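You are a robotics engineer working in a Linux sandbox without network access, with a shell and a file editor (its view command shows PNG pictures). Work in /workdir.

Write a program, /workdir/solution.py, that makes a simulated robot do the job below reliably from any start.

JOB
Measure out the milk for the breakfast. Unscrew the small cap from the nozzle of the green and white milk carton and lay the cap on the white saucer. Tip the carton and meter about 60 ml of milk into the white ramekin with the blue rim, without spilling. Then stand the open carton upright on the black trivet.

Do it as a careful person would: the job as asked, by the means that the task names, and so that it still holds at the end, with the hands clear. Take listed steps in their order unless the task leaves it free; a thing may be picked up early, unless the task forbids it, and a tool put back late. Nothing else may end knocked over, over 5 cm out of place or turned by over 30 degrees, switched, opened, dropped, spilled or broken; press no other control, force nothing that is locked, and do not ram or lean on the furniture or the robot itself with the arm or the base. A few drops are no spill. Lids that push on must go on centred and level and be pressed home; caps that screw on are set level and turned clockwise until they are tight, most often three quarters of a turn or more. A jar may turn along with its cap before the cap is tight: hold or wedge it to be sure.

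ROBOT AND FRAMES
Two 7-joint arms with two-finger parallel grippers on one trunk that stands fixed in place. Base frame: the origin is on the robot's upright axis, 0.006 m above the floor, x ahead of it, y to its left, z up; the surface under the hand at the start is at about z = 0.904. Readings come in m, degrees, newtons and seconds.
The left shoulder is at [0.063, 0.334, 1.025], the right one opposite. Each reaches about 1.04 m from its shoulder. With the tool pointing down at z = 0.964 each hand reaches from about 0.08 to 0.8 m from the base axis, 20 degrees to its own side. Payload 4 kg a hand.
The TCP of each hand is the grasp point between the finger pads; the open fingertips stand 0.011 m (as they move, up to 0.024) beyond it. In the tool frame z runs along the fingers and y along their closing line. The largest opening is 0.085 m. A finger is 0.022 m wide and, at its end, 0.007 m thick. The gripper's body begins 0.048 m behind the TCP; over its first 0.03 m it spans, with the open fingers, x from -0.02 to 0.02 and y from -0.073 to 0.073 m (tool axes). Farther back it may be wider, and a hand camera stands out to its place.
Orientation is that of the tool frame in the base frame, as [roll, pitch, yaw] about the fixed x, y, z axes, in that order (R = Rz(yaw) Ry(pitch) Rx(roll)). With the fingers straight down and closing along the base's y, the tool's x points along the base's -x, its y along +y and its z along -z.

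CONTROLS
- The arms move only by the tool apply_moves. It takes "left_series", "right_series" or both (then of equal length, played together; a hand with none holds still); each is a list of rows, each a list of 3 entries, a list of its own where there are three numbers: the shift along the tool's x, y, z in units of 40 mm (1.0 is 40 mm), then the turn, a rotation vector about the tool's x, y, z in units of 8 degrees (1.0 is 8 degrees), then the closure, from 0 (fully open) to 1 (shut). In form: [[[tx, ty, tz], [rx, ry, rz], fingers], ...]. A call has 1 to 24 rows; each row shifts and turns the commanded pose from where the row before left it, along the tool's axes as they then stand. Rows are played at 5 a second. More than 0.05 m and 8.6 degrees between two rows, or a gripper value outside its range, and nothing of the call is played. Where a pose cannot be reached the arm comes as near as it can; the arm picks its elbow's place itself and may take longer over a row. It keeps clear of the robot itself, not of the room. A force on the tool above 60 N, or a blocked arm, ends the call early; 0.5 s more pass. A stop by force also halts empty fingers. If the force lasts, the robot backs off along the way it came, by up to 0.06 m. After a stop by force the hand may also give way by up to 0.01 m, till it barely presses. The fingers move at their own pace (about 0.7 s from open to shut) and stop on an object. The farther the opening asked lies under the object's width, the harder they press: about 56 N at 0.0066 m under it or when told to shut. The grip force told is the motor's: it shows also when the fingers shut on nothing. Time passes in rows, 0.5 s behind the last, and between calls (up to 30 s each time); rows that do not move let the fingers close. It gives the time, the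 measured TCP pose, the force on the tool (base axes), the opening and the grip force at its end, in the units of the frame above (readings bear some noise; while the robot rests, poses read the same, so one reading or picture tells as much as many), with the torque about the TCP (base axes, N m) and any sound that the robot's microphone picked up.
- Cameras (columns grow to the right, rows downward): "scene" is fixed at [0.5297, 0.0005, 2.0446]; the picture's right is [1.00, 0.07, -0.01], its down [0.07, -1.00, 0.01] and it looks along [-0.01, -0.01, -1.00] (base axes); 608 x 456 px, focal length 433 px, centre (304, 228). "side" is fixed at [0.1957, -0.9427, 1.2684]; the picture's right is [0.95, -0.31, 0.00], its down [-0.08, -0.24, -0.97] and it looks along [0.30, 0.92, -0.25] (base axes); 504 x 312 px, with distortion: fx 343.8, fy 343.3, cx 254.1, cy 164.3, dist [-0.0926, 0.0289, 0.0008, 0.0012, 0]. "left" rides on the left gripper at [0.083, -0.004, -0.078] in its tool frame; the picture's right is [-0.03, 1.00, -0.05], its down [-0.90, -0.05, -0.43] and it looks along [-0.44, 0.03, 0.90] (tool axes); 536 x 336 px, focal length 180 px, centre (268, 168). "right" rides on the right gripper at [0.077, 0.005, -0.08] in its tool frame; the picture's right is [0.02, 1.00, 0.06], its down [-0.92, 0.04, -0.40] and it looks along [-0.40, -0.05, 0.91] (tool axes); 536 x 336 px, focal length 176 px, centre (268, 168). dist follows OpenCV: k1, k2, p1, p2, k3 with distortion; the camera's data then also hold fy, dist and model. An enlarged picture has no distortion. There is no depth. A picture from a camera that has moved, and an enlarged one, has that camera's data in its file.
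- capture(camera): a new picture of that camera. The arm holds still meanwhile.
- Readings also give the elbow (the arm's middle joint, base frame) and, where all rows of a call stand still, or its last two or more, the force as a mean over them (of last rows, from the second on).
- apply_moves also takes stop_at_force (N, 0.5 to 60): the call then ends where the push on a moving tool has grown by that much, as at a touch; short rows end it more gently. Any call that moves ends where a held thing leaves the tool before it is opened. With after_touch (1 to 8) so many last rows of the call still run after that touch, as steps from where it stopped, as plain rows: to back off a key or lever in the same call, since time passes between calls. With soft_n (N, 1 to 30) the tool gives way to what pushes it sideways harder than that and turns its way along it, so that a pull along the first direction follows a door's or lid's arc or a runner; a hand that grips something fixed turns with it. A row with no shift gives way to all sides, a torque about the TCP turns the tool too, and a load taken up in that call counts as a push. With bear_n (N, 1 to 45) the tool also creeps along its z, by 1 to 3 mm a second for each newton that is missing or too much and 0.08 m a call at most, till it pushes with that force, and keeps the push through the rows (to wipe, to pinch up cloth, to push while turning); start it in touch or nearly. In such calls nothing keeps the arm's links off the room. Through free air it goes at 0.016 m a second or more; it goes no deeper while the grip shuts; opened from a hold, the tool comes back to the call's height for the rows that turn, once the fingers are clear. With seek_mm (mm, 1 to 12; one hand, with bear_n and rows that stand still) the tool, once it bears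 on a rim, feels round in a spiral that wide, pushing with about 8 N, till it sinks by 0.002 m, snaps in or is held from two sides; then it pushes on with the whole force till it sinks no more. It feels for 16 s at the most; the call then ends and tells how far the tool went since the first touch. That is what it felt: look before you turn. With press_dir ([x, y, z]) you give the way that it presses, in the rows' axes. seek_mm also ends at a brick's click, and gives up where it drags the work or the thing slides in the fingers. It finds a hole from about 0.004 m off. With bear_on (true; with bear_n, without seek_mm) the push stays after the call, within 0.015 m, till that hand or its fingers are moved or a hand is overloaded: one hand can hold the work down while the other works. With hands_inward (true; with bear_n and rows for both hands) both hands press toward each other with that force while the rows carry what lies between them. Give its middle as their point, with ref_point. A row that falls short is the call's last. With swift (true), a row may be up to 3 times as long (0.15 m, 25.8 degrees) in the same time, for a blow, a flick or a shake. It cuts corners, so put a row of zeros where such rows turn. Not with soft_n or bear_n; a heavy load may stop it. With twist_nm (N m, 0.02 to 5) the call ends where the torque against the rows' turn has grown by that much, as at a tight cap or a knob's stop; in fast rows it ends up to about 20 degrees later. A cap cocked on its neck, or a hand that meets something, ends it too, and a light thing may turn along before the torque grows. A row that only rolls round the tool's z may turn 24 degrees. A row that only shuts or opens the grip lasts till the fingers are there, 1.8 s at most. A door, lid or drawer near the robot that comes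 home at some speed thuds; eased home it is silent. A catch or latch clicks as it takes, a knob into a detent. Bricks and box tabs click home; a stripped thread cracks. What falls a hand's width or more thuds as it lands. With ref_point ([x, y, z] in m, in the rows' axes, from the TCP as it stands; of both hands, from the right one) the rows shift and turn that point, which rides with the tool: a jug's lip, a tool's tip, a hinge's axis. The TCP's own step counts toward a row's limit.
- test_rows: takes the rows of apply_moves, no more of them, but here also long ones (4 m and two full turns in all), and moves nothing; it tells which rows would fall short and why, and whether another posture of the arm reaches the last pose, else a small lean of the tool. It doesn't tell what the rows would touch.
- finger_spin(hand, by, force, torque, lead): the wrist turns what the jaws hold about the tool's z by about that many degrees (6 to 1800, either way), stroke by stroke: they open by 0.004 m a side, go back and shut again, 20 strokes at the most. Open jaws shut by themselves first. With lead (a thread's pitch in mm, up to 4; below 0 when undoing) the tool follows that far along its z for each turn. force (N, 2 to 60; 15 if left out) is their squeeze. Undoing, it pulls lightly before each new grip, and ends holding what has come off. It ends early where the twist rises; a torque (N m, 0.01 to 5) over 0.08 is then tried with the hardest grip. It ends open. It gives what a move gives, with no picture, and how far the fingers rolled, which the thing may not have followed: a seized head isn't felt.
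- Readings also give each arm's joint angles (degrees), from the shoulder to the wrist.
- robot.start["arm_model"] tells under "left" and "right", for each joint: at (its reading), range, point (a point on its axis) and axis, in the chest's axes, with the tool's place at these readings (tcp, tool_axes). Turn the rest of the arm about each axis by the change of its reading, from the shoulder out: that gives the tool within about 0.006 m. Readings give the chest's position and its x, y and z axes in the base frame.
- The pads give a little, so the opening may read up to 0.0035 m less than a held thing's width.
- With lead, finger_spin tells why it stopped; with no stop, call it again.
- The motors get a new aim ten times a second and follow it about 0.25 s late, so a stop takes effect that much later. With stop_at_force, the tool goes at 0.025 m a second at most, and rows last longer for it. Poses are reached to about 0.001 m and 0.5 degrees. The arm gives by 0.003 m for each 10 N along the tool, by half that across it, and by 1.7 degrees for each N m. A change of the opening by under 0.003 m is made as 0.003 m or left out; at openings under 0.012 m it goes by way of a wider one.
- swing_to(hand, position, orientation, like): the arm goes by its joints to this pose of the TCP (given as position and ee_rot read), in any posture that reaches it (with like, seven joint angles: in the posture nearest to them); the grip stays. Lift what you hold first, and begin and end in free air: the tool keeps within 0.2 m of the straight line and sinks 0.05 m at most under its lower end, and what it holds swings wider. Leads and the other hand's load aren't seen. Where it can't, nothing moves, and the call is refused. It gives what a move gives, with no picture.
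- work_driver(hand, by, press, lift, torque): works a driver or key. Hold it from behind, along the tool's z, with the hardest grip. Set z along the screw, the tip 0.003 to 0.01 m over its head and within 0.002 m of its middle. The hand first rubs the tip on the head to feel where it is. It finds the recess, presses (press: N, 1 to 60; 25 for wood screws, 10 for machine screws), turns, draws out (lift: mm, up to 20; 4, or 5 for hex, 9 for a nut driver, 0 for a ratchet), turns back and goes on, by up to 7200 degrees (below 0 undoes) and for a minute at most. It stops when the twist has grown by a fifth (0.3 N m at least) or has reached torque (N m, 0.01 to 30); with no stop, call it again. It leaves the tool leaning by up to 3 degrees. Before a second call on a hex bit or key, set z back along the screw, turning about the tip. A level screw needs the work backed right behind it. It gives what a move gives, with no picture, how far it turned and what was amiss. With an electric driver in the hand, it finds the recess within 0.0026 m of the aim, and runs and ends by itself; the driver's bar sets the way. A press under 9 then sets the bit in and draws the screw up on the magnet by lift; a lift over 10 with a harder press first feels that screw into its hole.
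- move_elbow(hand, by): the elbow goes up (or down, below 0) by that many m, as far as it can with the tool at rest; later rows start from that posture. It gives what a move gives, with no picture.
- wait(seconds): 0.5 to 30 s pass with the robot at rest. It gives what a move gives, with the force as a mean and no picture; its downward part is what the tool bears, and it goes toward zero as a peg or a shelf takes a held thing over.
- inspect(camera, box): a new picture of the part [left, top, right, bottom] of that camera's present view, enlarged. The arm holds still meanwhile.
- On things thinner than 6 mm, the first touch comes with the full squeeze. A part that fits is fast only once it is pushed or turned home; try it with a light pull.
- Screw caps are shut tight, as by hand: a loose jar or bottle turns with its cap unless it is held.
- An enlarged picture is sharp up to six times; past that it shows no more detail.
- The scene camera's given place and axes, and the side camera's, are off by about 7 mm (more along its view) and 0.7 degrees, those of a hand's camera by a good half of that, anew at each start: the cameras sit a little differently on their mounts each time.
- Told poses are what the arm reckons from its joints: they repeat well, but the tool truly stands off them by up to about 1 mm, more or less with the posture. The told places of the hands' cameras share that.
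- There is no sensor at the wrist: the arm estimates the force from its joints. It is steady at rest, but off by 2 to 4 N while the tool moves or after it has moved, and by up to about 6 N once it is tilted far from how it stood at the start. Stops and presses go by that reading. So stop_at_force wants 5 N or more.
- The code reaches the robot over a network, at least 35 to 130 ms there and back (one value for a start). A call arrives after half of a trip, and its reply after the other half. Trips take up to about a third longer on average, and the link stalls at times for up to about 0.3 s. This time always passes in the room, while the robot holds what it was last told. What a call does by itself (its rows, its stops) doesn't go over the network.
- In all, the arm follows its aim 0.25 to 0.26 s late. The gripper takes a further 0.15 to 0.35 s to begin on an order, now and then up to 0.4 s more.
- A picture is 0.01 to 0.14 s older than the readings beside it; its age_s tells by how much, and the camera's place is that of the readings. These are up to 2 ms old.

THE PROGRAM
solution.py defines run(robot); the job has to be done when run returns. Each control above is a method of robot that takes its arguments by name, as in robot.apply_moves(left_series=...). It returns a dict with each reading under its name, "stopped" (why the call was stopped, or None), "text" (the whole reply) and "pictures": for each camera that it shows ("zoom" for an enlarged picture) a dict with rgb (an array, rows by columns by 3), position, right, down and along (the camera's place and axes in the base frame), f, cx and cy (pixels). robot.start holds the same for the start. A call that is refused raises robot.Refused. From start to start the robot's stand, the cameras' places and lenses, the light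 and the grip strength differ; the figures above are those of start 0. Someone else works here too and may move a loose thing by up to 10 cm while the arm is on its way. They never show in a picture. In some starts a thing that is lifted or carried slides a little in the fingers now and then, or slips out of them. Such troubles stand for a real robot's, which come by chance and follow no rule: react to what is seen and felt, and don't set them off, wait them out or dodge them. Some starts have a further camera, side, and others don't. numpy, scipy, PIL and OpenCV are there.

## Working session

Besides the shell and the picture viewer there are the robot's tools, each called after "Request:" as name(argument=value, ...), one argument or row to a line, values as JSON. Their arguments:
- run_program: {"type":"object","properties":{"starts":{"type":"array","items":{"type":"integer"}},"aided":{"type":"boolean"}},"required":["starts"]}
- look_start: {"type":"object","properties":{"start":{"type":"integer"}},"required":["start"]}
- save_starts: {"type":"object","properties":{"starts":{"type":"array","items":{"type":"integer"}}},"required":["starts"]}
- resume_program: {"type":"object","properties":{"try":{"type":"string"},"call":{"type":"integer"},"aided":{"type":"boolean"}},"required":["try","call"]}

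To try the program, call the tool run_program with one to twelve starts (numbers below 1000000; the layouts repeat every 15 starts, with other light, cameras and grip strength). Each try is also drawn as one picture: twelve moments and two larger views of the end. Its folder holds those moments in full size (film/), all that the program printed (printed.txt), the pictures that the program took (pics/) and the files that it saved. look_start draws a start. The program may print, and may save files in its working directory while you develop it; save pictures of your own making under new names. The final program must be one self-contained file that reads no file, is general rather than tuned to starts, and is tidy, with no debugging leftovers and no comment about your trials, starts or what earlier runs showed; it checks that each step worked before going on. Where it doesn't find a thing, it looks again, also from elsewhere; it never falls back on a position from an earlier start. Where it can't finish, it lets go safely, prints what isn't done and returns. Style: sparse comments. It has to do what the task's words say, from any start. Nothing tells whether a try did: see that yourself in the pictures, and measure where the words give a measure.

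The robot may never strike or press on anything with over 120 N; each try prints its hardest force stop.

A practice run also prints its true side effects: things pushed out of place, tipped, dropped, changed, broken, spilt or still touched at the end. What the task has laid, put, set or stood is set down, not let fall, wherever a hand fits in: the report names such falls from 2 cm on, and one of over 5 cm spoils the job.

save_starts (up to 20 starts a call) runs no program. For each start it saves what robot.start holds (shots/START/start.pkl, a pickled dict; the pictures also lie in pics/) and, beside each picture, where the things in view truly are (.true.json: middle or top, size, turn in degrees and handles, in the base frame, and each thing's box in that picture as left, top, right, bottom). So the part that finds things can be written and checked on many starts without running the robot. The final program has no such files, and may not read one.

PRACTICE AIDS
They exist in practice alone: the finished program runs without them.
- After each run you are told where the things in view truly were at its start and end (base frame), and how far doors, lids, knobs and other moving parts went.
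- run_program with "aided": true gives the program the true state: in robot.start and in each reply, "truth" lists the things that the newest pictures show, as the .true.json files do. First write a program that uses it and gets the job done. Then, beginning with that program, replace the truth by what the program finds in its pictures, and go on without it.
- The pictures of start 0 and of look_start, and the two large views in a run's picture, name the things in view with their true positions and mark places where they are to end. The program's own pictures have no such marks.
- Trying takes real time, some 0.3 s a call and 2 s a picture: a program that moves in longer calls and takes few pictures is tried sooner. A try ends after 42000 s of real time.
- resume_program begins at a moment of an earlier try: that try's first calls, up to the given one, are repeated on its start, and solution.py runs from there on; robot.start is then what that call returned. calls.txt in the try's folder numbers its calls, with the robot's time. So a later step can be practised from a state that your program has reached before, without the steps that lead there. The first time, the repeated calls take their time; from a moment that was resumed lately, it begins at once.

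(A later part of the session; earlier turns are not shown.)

```bash
cd /workdir && ls && wc -l src/*.py && cat build.sh && cat src/a_core.py
```

```text
__pycache__
build.sh
dev
pics
runs
shots
solution.py
src
start0
  239 src/a_core.py
  197 src/b_things.py
   89 src/c_milk.py
  157 src/d_rig.py
  396 src/e_job.py
   54 src/z_dev.py
 1132 total
#!/bin/bash
# ./build.sh dev | final
cd /workdir
if [ "$1" = final ]; then cat src/[a-y]_*.py | grep -v '#DEV' > solution.py; else cat src/[a-z]_*.py > solution.py; fi
python3 -m py_compile solution.py && wc -l solution.py
"""Opens the milk carton, meters 60 ml into the ramekin and stands the carton on the trivet.

The left hand holds the carton from the side, camera up, and watches its own pour.
The right hand unscrews the cap from above and lays it on the saucer.
"""
import contextlib
import itertools
import warnings

import cv2
import numpy as np
from scipy.ndimage import correlate
from scipy.optimize import least_squares
from scipy.spatial.transform import Rotation

UP = np.array([0.0, 0.0, 1.0])
HANDS = ("left", "right")
JAWS_OPEN = 0.085


class Trouble(Exception):
    """A step cannot be finished."""


# ---------------------------------------------------------------- geometry

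def turn(axis, degrees):
    return Rotation.from_rotvec(np.asarray(axis, float) * np.radians(degrees)).as_matrix()


def heading(degrees):
    return turn(UP, degrees)[:, 0]


def bearing(vector):
    return float(np.degrees(np.arctan2(vector[1], vector[0])))


def wrap(degrees, period=360):
    return (degrees + period / 2) % period - period / 2


def apart(a, b):
    return float(np.hypot(a[0] - b[0], a[1] - b[1]))


def at_height(point, z):
    return np.array([point[0], point[1], z])


def pointing_down(yaw):
    """Tool axes with the camera on the side opposite to the heading."""
    return turn(UP, yaw) @ np.diag([-1.0, 1.0, -1.0])


def pointing_level(yaw):
    """Tool axes with the fingers along the heading and the camera on top."""
    return turn(UP, yaw) @ np.array([[0.0, 0, 1], [0, -1, 0], [1, 0, 0]])


def arc(radius, z=0.0, middle=0.0, span=360.0, count=48):
    angles = np.radians(middle + span * ((np.arange(count) + 0.5) / count - 0.5))
    return np.c_[radius * np.cos(angles), radius * np.sin(angles), np.full(count, z)]


def lattice(xs, ys, zs):
    return np.stack(np.meshgrid(xs, ys, zs, indexing="ij"), -1).reshape(-1, 3).astype(float)


def steps(reach, step):
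    count = int(round(reach / step))
    return np.arange(-count, count + 1) * step


def limb(a, b, radius):
    """Points whose hull is about a capsule."""
    ball = np.delete(lattice(*[(-1, 0, 1)] * 3), 13, axis=0)
    ball *= radius / np.linalg.norm(ball, axis=1, keepdims=True)
    return np.vstack([a + ball, b + ball])


# ---------------------------------------------------------------- pictures

def blur(image, sigma):
    return cv2.GaussianBlur(image, (0, 0), sigma)


class View:
    """A picture, its camera, and the hulls of what stands in front of the work."""

    def __init__(self, camera, picture, errors, hulls=()):
        self.camera, self.errors, self.hulls = camera, errors, hulls
        self.rgb = np.asarray(picture["rgb"], np.float32)[..., :3]
        self.f, self.centre = picture["f"], np.array([picture["cx"], picture["cy"]]) - 0.5
        self.told_place = np.asarray(picture["position"], float)
        self.told_axes = Rotation.from_matrix(
            np.column_stack([picture[key] for key in ("right", "down", "along")])).as_matrix()
        self.layers = {}

    def pose(self, error=None):
        error = self.errors[self.camera] if error is None else error
        return (self.told_place + self.told_axes @ error[:3],
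                self.told_axes @ Rotation.from_rotvec(error[3:]).as_matrix())

    @property
    def place(self):
        return self.pose()[0]

    def carry(self, origin, rotation, target):
        """Moves camera and hulls rigidly, so that the origin comes to lie at the target."""
        self.told_place = target + rotation @ (self.told_place - origin)
        self.told_axes = rotation @ self.told_axes
        self.hulls = [target + (hull - origin) @ rotation.T for hull in self.hulls]
        return self

    def local(self, points):
        place, axes = self.pose()
        return (points - place) @ axes

    def project(self, points):
        local = self.local(points)
        return self.centre + self.f * local[..., :2] / np.maximum(local[..., 2:], 1e-3)

    def on_plane(self, pixels, z, error=None):
        place, axes = self.pose(error)
        rays = np.c_[(np.atleast_2d(pixels) - self.centre) / self.f, np.ones(len(np.atleast_2d(pixels)))] @ axes.T
        return place + rays * ((z - place[2]) / np.minimum(rays[:, 2:], -1e-3))

    def layer(self, name):
        """A measure per pixel; NaN where the robot is in the way."""
        if name not in self.layers:
            red, green, blue = cv2.split(blur(self.rgb, 0.7) + 12)
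            if name == "green":
                image = np.clip(((green - np.maximum(red, blue)) / green - 0.08) / 0.17, 0, 1)
            elif name == "blue":
                image = np.log(blue / red)
            else:
                image = np.log(red + green + blue)
            hidden = cv2.morphologyEx((self.rgb.max(2) < 3).astype(np.uint8), cv2.MORPH_OPEN, np.ones((21, 21)))
            for hull in self.hulls:
                ahead = hull[self.local(hull)[:, 2] > 0.005]
                if len(ahead) > 2:
                    outline = np.clip(self.project(ahead), -2e4, 2e4).astype(np.int32)
                    cv2.fillConvexPoly(hidden, cv2.convexHull(outline), 1)
            self.layers[name] = np.where(hidden, np.nan, image).astype(np.float32)
        return self.layers[name]

    def sample(self, name, points):
        pixels = np.clip(self.project(points), -9, 9999).astype(np.float32).reshape(-1, 2)
        padded = np.pad(pixels, ((0, -len(pixels) % 1024), (0, 0))).reshape(-1, 1024, 2)
        values = cv2.remap(self.layer(name), padded, None, cv2.INTER_LINEAR, borderValue=np.nan)
        return values.ravel()[:len(pixels)].reshape(points.shape[:-1])

    def edge(self, name, curve, width, full):
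        """From -1 to 1: how much higher the layer is left of the curve than right of it."""
        rays = curve - self.place
        right = np.cross(rays, np.gradient(curve, axis=-2))
        pixel = np.linalg.norm(rays, axis=-1, keepdims=True) / self.f
        right *= np.maximum(width, pixel) / np.linalg.norm(right, axis=-1, keepdims=True)
        return np.tanh((self.sample(name, curve - right) - self.sample(name, curve + right)) / full)


def plan_grid(z, step, x=(0.24, 1.0), y=(-0.75, 0.6)):
    xs, ys = np.arange(*x, step), np.arange(*y, step)
    return lattice(xs, ys, [z]).reshape(len(xs), len(ys), 3)


def grain(view, grid, coarse):
    """The view from straight above without its broad shading, and where that is valid."""
    light = view.sample("light", grid)
    rays = view.place - grid
    valid = np.isfinite(light) & (rays[..., 2] > 0.42 * np.linalg.norm(rays, axis=-1))
    light = np.where(valid, light, 0).astype(np.float32)
    weight = valid.astype(np.float32)
    fine = blur(light, 0.8) / (blur(weight, 0.8) + 1e-6)
    return (fine - blur(light, coarse) / (blur(weight, coarse) + 1e-6)) * weight, valid


def matching_patches(first, second, reach, size=28):
    """Grid cells of the first plan and the cells where the second shows the same grain."""
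    (a, a_valid), (b, b_valid) = first, second
    found = []
    for i in range(reach, a.shape[0] - size - reach, size):
        for j in range(reach, a.shape[1] - size - reach, size):
            patch = np.s_[i:i + size, j:j + size]
            if not (a_valid[patch].all() and b_valid[patch].all()):
                continue
            around = b[i - reach:i + size + reach, j - reach:j + size + reach]
            fit = cv2.matchTemplate(around, a[patch], cv2.TM_CCOEFF_NORMED)
            u, v = np.unravel_index(fit.argmax(), fit.shape)
            if fit[u, v] < 0.72 or min(u, v) == 0 or max(u, v) == 2 * reach:
                continue
            near = fit[u - 1:u + 2, v - 1:v + 2]
            slope = np.array([near[2, 1] - near[0, 1], near[1, 2] - near[1, 0]]) / 2
            skew = (near[0, 0] + near[2, 2] - near[0, 2] - near[2, 0]) / 4
            bend = np.array([[near[:, 1] @ (1, -2, 1), skew], [skew, near[1] @ (1, -2, 1)]])
            if np.linalg.eigvalsh(bend).max() < -0.04:
                cell = np.array([i, j]) + size / 2
                found.append([cell, cell + (u - reach, v - reach) - np.linalg.solve(bend, slope)])
    return np.reshape(found, (-1, 2, 2))


def calibrate(views, errors, counter):
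    """Finds the counter's height and each camera's mounting error from the grain that the views share."""
    mount, posture = np.array([4, 4, 6, 8, 8, 8]) / 1000, np.array([0.5, 0.5, 0.5, 1.2, 1.2, 1.2]) / 1000
    spreads = {"scene": 2 * mount, "left": mount, "right": mount}
    spreads.update({view: posture for view in views if view.camera in HANDS})
    spread = np.concatenate([[0.02], *spreads.values()])
    x, first_counter = np.zeros(len(spread)), counter

    def unpack(x):
        return first_counter + x[0] * spread[0], dict(zip(spreads, (x * spread)[1:].reshape(-1, 6)))

    def gaps(x):
        z, guess = unpack(x)
        ends = [[view.on_plane(pixels, z, guess[view.camera] + guess.get(view, 0)) for view, pixels in tie]
                for tie in ties]
        return np.vstack([a - b for a, b in ends])[:, :2]

    for step, reach in ((0.002, 22), (0.0015, 5)):
        grid = plan_grid(counter, step)
        plans = {view: grain(view, grid, 6) for view in views}
        ties, tally = [], dict.fromkeys(errors, 0)
        for a, b in itertools.combinations(views, 2):
            cells = matching_patches(plans[a], plans[b], reach)
            if len(cells) >= 5 and not a.camera == b.camera == "scene":
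                points = grid[0, 0] + np.pad(cells * step, ((0, 0), (0, 0), (0, 1)))
                ties.append(((a, a.project(points[:, 0])), (b, b.project(points[:, 1]))))
                tally[a.camera] += len(cells)
                tally[b.camera] += len(cells)
        if min(tally.values()) < 30:
            return None
        for tolerance in np.geomspace(step * reach, 0.0004, 5):
            weights = 1 / np.hypot(1, np.linalg.norm(gaps(x), axis=1, keepdims=True) / tolerance) / 0.0005
            x = least_squares(lambda y: np.r_[(gaps(y) * weights).ravel(), y], x, ftol=1e-3).x
        counter, guess = unpack(x)
        errors.update({camera: guess[camera] for camera in errors})
        log("calibrate", len(gaps(x)), np.median(abs(gaps(x)) * 1000).round(2), counter, x.round(1))  #DEV
    return counter
```

```bash
cd /workdir && cat src/b_things.py src/c_milk.py
```

```text
# ---------------------------------------------------------------- the things and how to see them

def rings(view, states, radius, z=0.0, span=360.0, facing=0.0, count=48):
    """One arc for each state, centred on the camera's side (facing 0) or the far side (180)."""
    toward = view.place - states[:, :3]
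    angles = np.arctan2(toward[:, 1:2], toward[:, :1]) + np.radians(
        facing + span * ((np.arange(count) + 0.5) / count - 0.5))
    radius = np.reshape(radius, (-1, 1))
    return states[:, None, :3] + np.stack(
        [radius * np.cos(angles), radius * np.sin(angles), np.full(angles.shape, z)], -1)


def evenness(ring):
    return np.exp(-((ring - np.roll(ring, 1, axis=-1)) / 0.06) ** 2)


def disc_mean(image, radius):
    disc = cv2.getStructuringElement(cv2.MORPH_ELLIPSE, (2 * radius + 1,) * 2).astype(np.float32)
    return cv2.filter2D(np.nan_to_num(image).astype(np.float32), -1, disc / disc.sum())


class Thing:
    """A state is x, y, z of the thing's top centre, and its radius or yaw."""
    name = ""
    height = reach = fourth = 0.0
    slack = (0.012, 0.012, 0.0, 0.0)
    enough = 0.5

    def evidence(self, view, states, width):
        """For each state, values near 1 where the outline is as expected; NaN where unseen."""
        raise NotImplementedError

    def likelihood(self, view, grid):
        states = np.c_[grid.reshape(-1, 3), np.full(grid[..., 0].size, self.fourth)].astype(np.float32)
        parts = [np.nan_to_num(self.evidence(view, part, 0.004)).mean(1) for part in np.array_split(states, 20)]
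        return np.concatenate(parts).reshape(grid.shape[:2])

    def first_guesses(self, point):
        return np.array([[*point, self.fourth]])

    def score(self, views, states, width):
        return sum(np.nan_to_num(self.evidence(view, states, width)).mean(1) for view in views)

    def refine(self, views, state, slack=None):
        slack = np.array(self.slack if slack is None else slack, float)
        moves = np.array(list(itertools.product(*[np.linspace(-s, s, 5 if i < 2 else 3) if s else [0]
                                                  for i, s in enumerate(slack)])))
        moves = moves[np.argsort(np.abs(moves[:, :3]).sum(1), kind="stable")]
        for shrink in 0.6 ** np.arange(8):
            states = state + moves * shrink
            state = states[self.score(views, states, max(0.0005, 0.4 * slack[0] * shrink)).argmax()]
        return state

    def quality(self, views, state):
        """The mean evidence, and the share of the outline in sight, summed over the views."""
        values = np.array([self.evidence(view, state[None], 0.0018)[0] for view in views])
        seen = np.isfinite(values)
        return np.nansum(values) / max(seen.sum(), 1), seen.mean(1).sum()

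    def candidates(self, views, counter, count=4):
        grid = plan_grid(counter + self.height, 0.005, x=(0.3, 0.95))
        chart = sum(self.likelihood(view, grid) for view in views)
        states = []
        for _ in range(count):
            point = grid[np.unravel_index(chart.argmax(), chart.shape)]
            chart[np.linalg.norm(grid - point, axis=-1) < 0.05] = -np.inf
            guesses = self.first_guesses(point)
            states.append(self.refine(views, guesses[self.score(views, guesses, 0.004).argmax()]))
        return sorted(states, key=lambda state: -self.score(views, state[None], 0.0012)[0])


class Carton(Thing):
    """The state is the centre of the nozzle's white flange and the yaw of the long side."""
    name = "carton"
    height, reach, enough = 0.1773, 0.065, 0.45
    slack = (0.008, 0.008, 0.0008, 6.0)
    half, swivel = np.array([0.045, 0.0284]), UP
    roof, ear, lip, cap_top = -0.0008, 0.0279, 0.0107, 0.0137
    flange, nozzle, cap = 0.016, 0.0103, 0.012

    def likelihood(self, view, grid):
        green = view.sample("green", grid)
        return 1.5 * disc_mean(green, 7) - disc_mean(green, 14)

    def first_guesses(self, point):
        return np.array([[*(point + shift), yaw] for yaw in range(-90, 90, 10)
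                         for shift in lattice(steps(0.018, 0.006), steps(0.018, 0.006), [0])])

    def evidence(self, view, states, width):
        length, breadth = self.half
        axes = Rotation.from_rotvec(np.radians(states[:, 3:]) * self.swivel).as_matrix()

        def line(a, b, count):
            points = np.linspace(a, b, count + 2)[1:-1] + UP * self.roof
            return view.edge("green", states[:, None, :3] + points @ axes.transpose(0, 2, 1), width, 0.6)

        parts = []
        for s in (1, -1):
            first, last, tip = (s * length, -s * breadth, 0), (s * length, s * breadth, 0), (s * length, 0, -self.ear)
            ear_in_sight = ((view.place - states[:, :3]) * axes[:, :, 0]).sum(1, keepdims=True) * s > length
            parts.append(np.where(ear_in_sight, np.hstack([line(first, tip, 5), line(tip, last, 5)]),
                                  line(first, last, 10)))
            parts.append(line(last, (-s * length, s * breadth, 0), 18))
        flange = rings(view, states, self.flange, span=200, count=20)
        flange[..., 2] -= ((flange - states[:, None, :3]) * axes[:, None, :, 2]).sum(-1)
        return np.hstack([*parts, view.edge("green", flange, min(width, 0.002), -0.6)])

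    def corners(self):
        return lattice((-1, 1), (-1, 1), (-self.height, self.roof)) * (*self.half, 1)


class HeldCarton(Carton):
    """In the frame of the level hand: the middle of the carton's near top edge, and its pitch between the pads."""
    slack, swivel, enough = (0.002, 0.002, 0.0015, 2.5), np.array([0.0, 1.0, 0.0]), 0.45
    sight = lattice((-0.03, 0.06), (-0.036, 0.036), (0.0, 0.085))

    def at_flange(self, states):
        along = Rotation.from_rotvec(np.radians(states[:, 3:]) * self.swivel).apply((self.half[0], 0, 0))
        return np.c_[states[:, :3] + along, states[:, 3]]

    def evidence(self, view, states, width):
        return super().evidence(view, self.at_flange(states), width)

    def fit(self, view):
        places, fits = lattice(np.arange(-0.042, 0, 0.003), [0], np.arange(-0.005, 0.078, 0.002)), []
        for pitch in steps(16, 8):
            guesses = np.c_[places, np.full(len(places), pitch)]
            fits.append(self.refine([view], guesses[self.score([view], guesses, 0.0015).argmax()]))
        return fits[self.score([view], np.array(fits), 0.002).argmax()]


class Flange(Carton):
    """The white ring under the cap alone, which fixes the cap's axis."""
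    slack = (0.003, 0.003, 0.0, 0.0)

    def evidence(self, view, states, width):
        return view.edge("green", rings(view, states, self.flange, span=220), width, -0.6)


class Ramekin(Thing):
    name = "ramekin"
    height, reach, fourth, enough = 0.0625, 0.06, 0.0422, 0.5
    slack = (0.006, 0.006, 0.0, 0.0)
    wall, band, depth = 0.0035, 0.0068, 0.0512

    def evidence(self, view, states, width):
        radius, narrow = states[:, 3], min(width, 0.002)
        toward = view.place - states[:, :3]
        from_the_side = np.hypot(toward[:, :1], toward[:, 1:2]) > 0.4 * toward[:, 2:]
        band = [view.edge("blue", rings(view, states, radius, z, span=140, count=28), narrow, full)
                for z, full in ((-0.0006, -0.15), (-self.band, 0.15))]
        return np.hstack([
            view.edge("light", rings(view, states, radius, span=190, facing=180, count=24), narrow, 0.35),
            view.edge("light", rings(view, states, radius - self.wall, count=24), narrow, -0.2),
            np.where(from_the_side, np.hstack(band), np.nan)])


class Saucer(Thing):
    name = "saucer"
    height, reach, fourth, enough = 0.019, 0.09, 0.0745, 0.65
    slack = (0.008, 0.008, 0.0, 0.0015)

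    def evidence(self, view, states, width):
        rim = view.edge("light", rings(view, states, states[:, 3]), width + 0.001, 0.4)
        return rim * evenness(view.sample("light", rings(view, states, 0.6 * states[:, 3])))


class Trivet(Thing):
    name = "trivet"
    height, reach, fourth, enough = 0.017, 0.11, 0.085, 0.45
    slack = (0.004, 0.004, 0.0, 0.002)

    def likelihood(self, view, grid):
        """How far the brightness slopes agree in their direction, as they do across bars."""
        fine = cv2.resize(grid, None, fx=2, fy=2)
        light, valid = grain(view, fine, 4)
        du, dv = np.gradient(blur(light, 0.8))
        doubled = (du + 1j * dv) ** 2 / (du ** 2 + dv ** 2 + 0.012 ** 2) * valid
        inner, outer = (disc_mean(doubled.real, r) + 1j * disc_mean(doubled.imag, r) for r in (30, 60))
        return np.abs(inner - outer)[::2, ::2]

    def first_guesses(self, point):
        return np.array([[*(point + shift), radius] for radius in np.arange(0.073, 0.101, 0.003)
                         for shift in lattice(steps(0.027, 0.003), steps(0.027, 0.003), [0])])

    def evidence(self, view, states, width):
        """The outer hoop is even all round, unlike the speckled counter and the bars."""
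        bars, hoop, beside = (view.sample("light", rings(view, states, states[:, 3] + gap, count=60))
                              for gap in (-0.02, 0, 0.014))
        plain = np.fmax(*(np.nanmean(evenness(ring), 1, keepdims=True) for ring in (bars, beside)))
        return evenness(hoop) + 0.3 * np.tanh((beside - hoop) / 0.2) - 0.2 - 2 * np.fmax(plain - 0.55, 0)


CARTON, HELD, FLANGE = Carton(), HeldCarton(), Flange()
RAMEKIN, SAUCER, TRIVET = Ramekin(), Saucer(), Trivet()


# ---------------------------------------------------------------- the milk

DROOP = 15


def tipped(tilt, toward=90.0):
    """The carton's axes when tipped toward a bearing, nearly over its broad side, the hand's end raised."""
    return turn(np.cross(UP, heading(toward)), tilt) @ turn(UP, toward - 90 + DROOP)


class Outflow:
    """The nozzle as a round weir: the flow goes with the square of the milk's head over its lip."""
    capacity = 880.0
    rate = 0.28  # ml a second at a head of 1 mm

    def __init__(self):
        shares = (np.arange(24) + 0.5) / 24
        cells = lattice(2 * shares - 1, 2 * shares - 1, -shares) * (*CARTON.half, CARTON.height)
        bore = np.vstack([arc(CARTON.nozzle - 0.001, z) for z in (0, CARTON.lip)])
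        self.tilts, self.contents = np.arange(30.0, 140.0), np.arange(0, self.capacity, 5)
        self.heads = 1000 * np.array([np.quantile(cells @ up, self.contents / self.capacity) - (bore @ up).min()
                                      for up in (tipped(tilt)[2] for tilt in self.tilts)])
        self.poured = np.zeros(len(self.contents))

    def head(self, content, tilt):
        row, share = int(tilt - self.tilts[0]), tilt % 1
        return np.interp(content, self.contents, (1 - share) * self.heads[row] + share * self.heads[row + 1])

    def tilt_for(self, content, head):
        heads = [np.interp(content, self.contents, row) for row in self.heads]
        return float(np.interp(head, np.maximum.accumulate(heads), self.tilts))

    def content_for(self, tilt, head):
        return float(np.interp(head, self.head(self.contents, tilt), self.contents))

    def drained(self, content, tilts):
        """What is left after a row's time at each of the tilts."""
        for tilt in tilts:
            content = np.maximum(content - 0.2 * self.rate * np.clip(self.head(content, tilt), 0, 15) ** 2, 0)
        return content

    def sip(self, content, start, amount, head=4.5):
        """The tilts, row by row, that pour about the amount and then stop the flow."""
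        plans = []
        for rows in range(17):
            tilts = list(np.linspace(start, self.tilt_for(content, head), 5)[1:])
            for row in range(rows):
                tilts.append(self.tilt_for(content - (row + 2) * 0.2 * self.rate * head ** 2, head))
            plans.append([*tilts, *np.linspace(tilts[-1], self.tilt_for(content, -3), 5)[1:]])
        return min(plans, key=lambda tilts: abs(content - self.drained(content, tilts) - amount))


class Wall:
    """The ramekin's far inner wall, unrolled: rows go down from the rim, columns go round."""
    row = 0.00025

    def __init__(self, view, ramekin, facing):
        self.radius = ramekin[3] - RAMEKIN.wall
        self.depths = np.arange(0.003, RAMEKIN.depth + 0.005, self.row)
        points = ramekin[:3] + arc(self.radius, 0, facing, 130, 260) - self.depths[:, None, None] * UP
        rays = view.place - points
        at_rim = points + rays * (self.depths[:, None, None] / rays[..., 2:])
        in_sight = np.linalg.norm(at_rim - ramekin[:3], axis=-1) < self.radius - 0.002
        self.light, self.blue = (np.where(in_sight, view.sample(name, points), np.nan) for name in ("light", "blue"))

    def splashed_since(self, earlier):
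        """Whether a stream or drops show that were not there before."""
        valid = np.isfinite(self.light + earlier.light)
        change, weight = np.where(valid, self.light - earlier.light, 0).astype(np.float32), valid.astype(np.float32)
        fine, broad = (blur(change, sigma) / (blur(weight, sigma) + 1e-6) for sigma in (2, 10))
        return np.mean((fine - broad)[valid] > 0.08)

    def milk_line(self):
        """The depth of the clearest level line with lighter and creamier below it, and how clear it is."""
        def rise(image, rows):
            kernel = np.r_[-np.ones(rows), 0, np.ones(rows)][:, None] / rows
            return correlate(image, kernel, mode="nearest")

        step = rise(self.light, 4) - rise(self.blue, 8)
        columns = np.arange(step.shape[1])
        profiles = []
        for slant in steps(4, 1):
            rows = np.arange(len(step))[:, None] + np.round(np.linspace(-slant, slant, len(columns))).astype(int)
            lines = step[np.clip(rows, 0, len(step) - 1), columns]
            profiles.append(np.where(np.isfinite(lines).mean(1) > 0.3, np.nanmedian(lines, 1), 0))
        profile = np.max(profiles, 0)
        return self.depths[profile.argmax()], profile.max(), profile
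```

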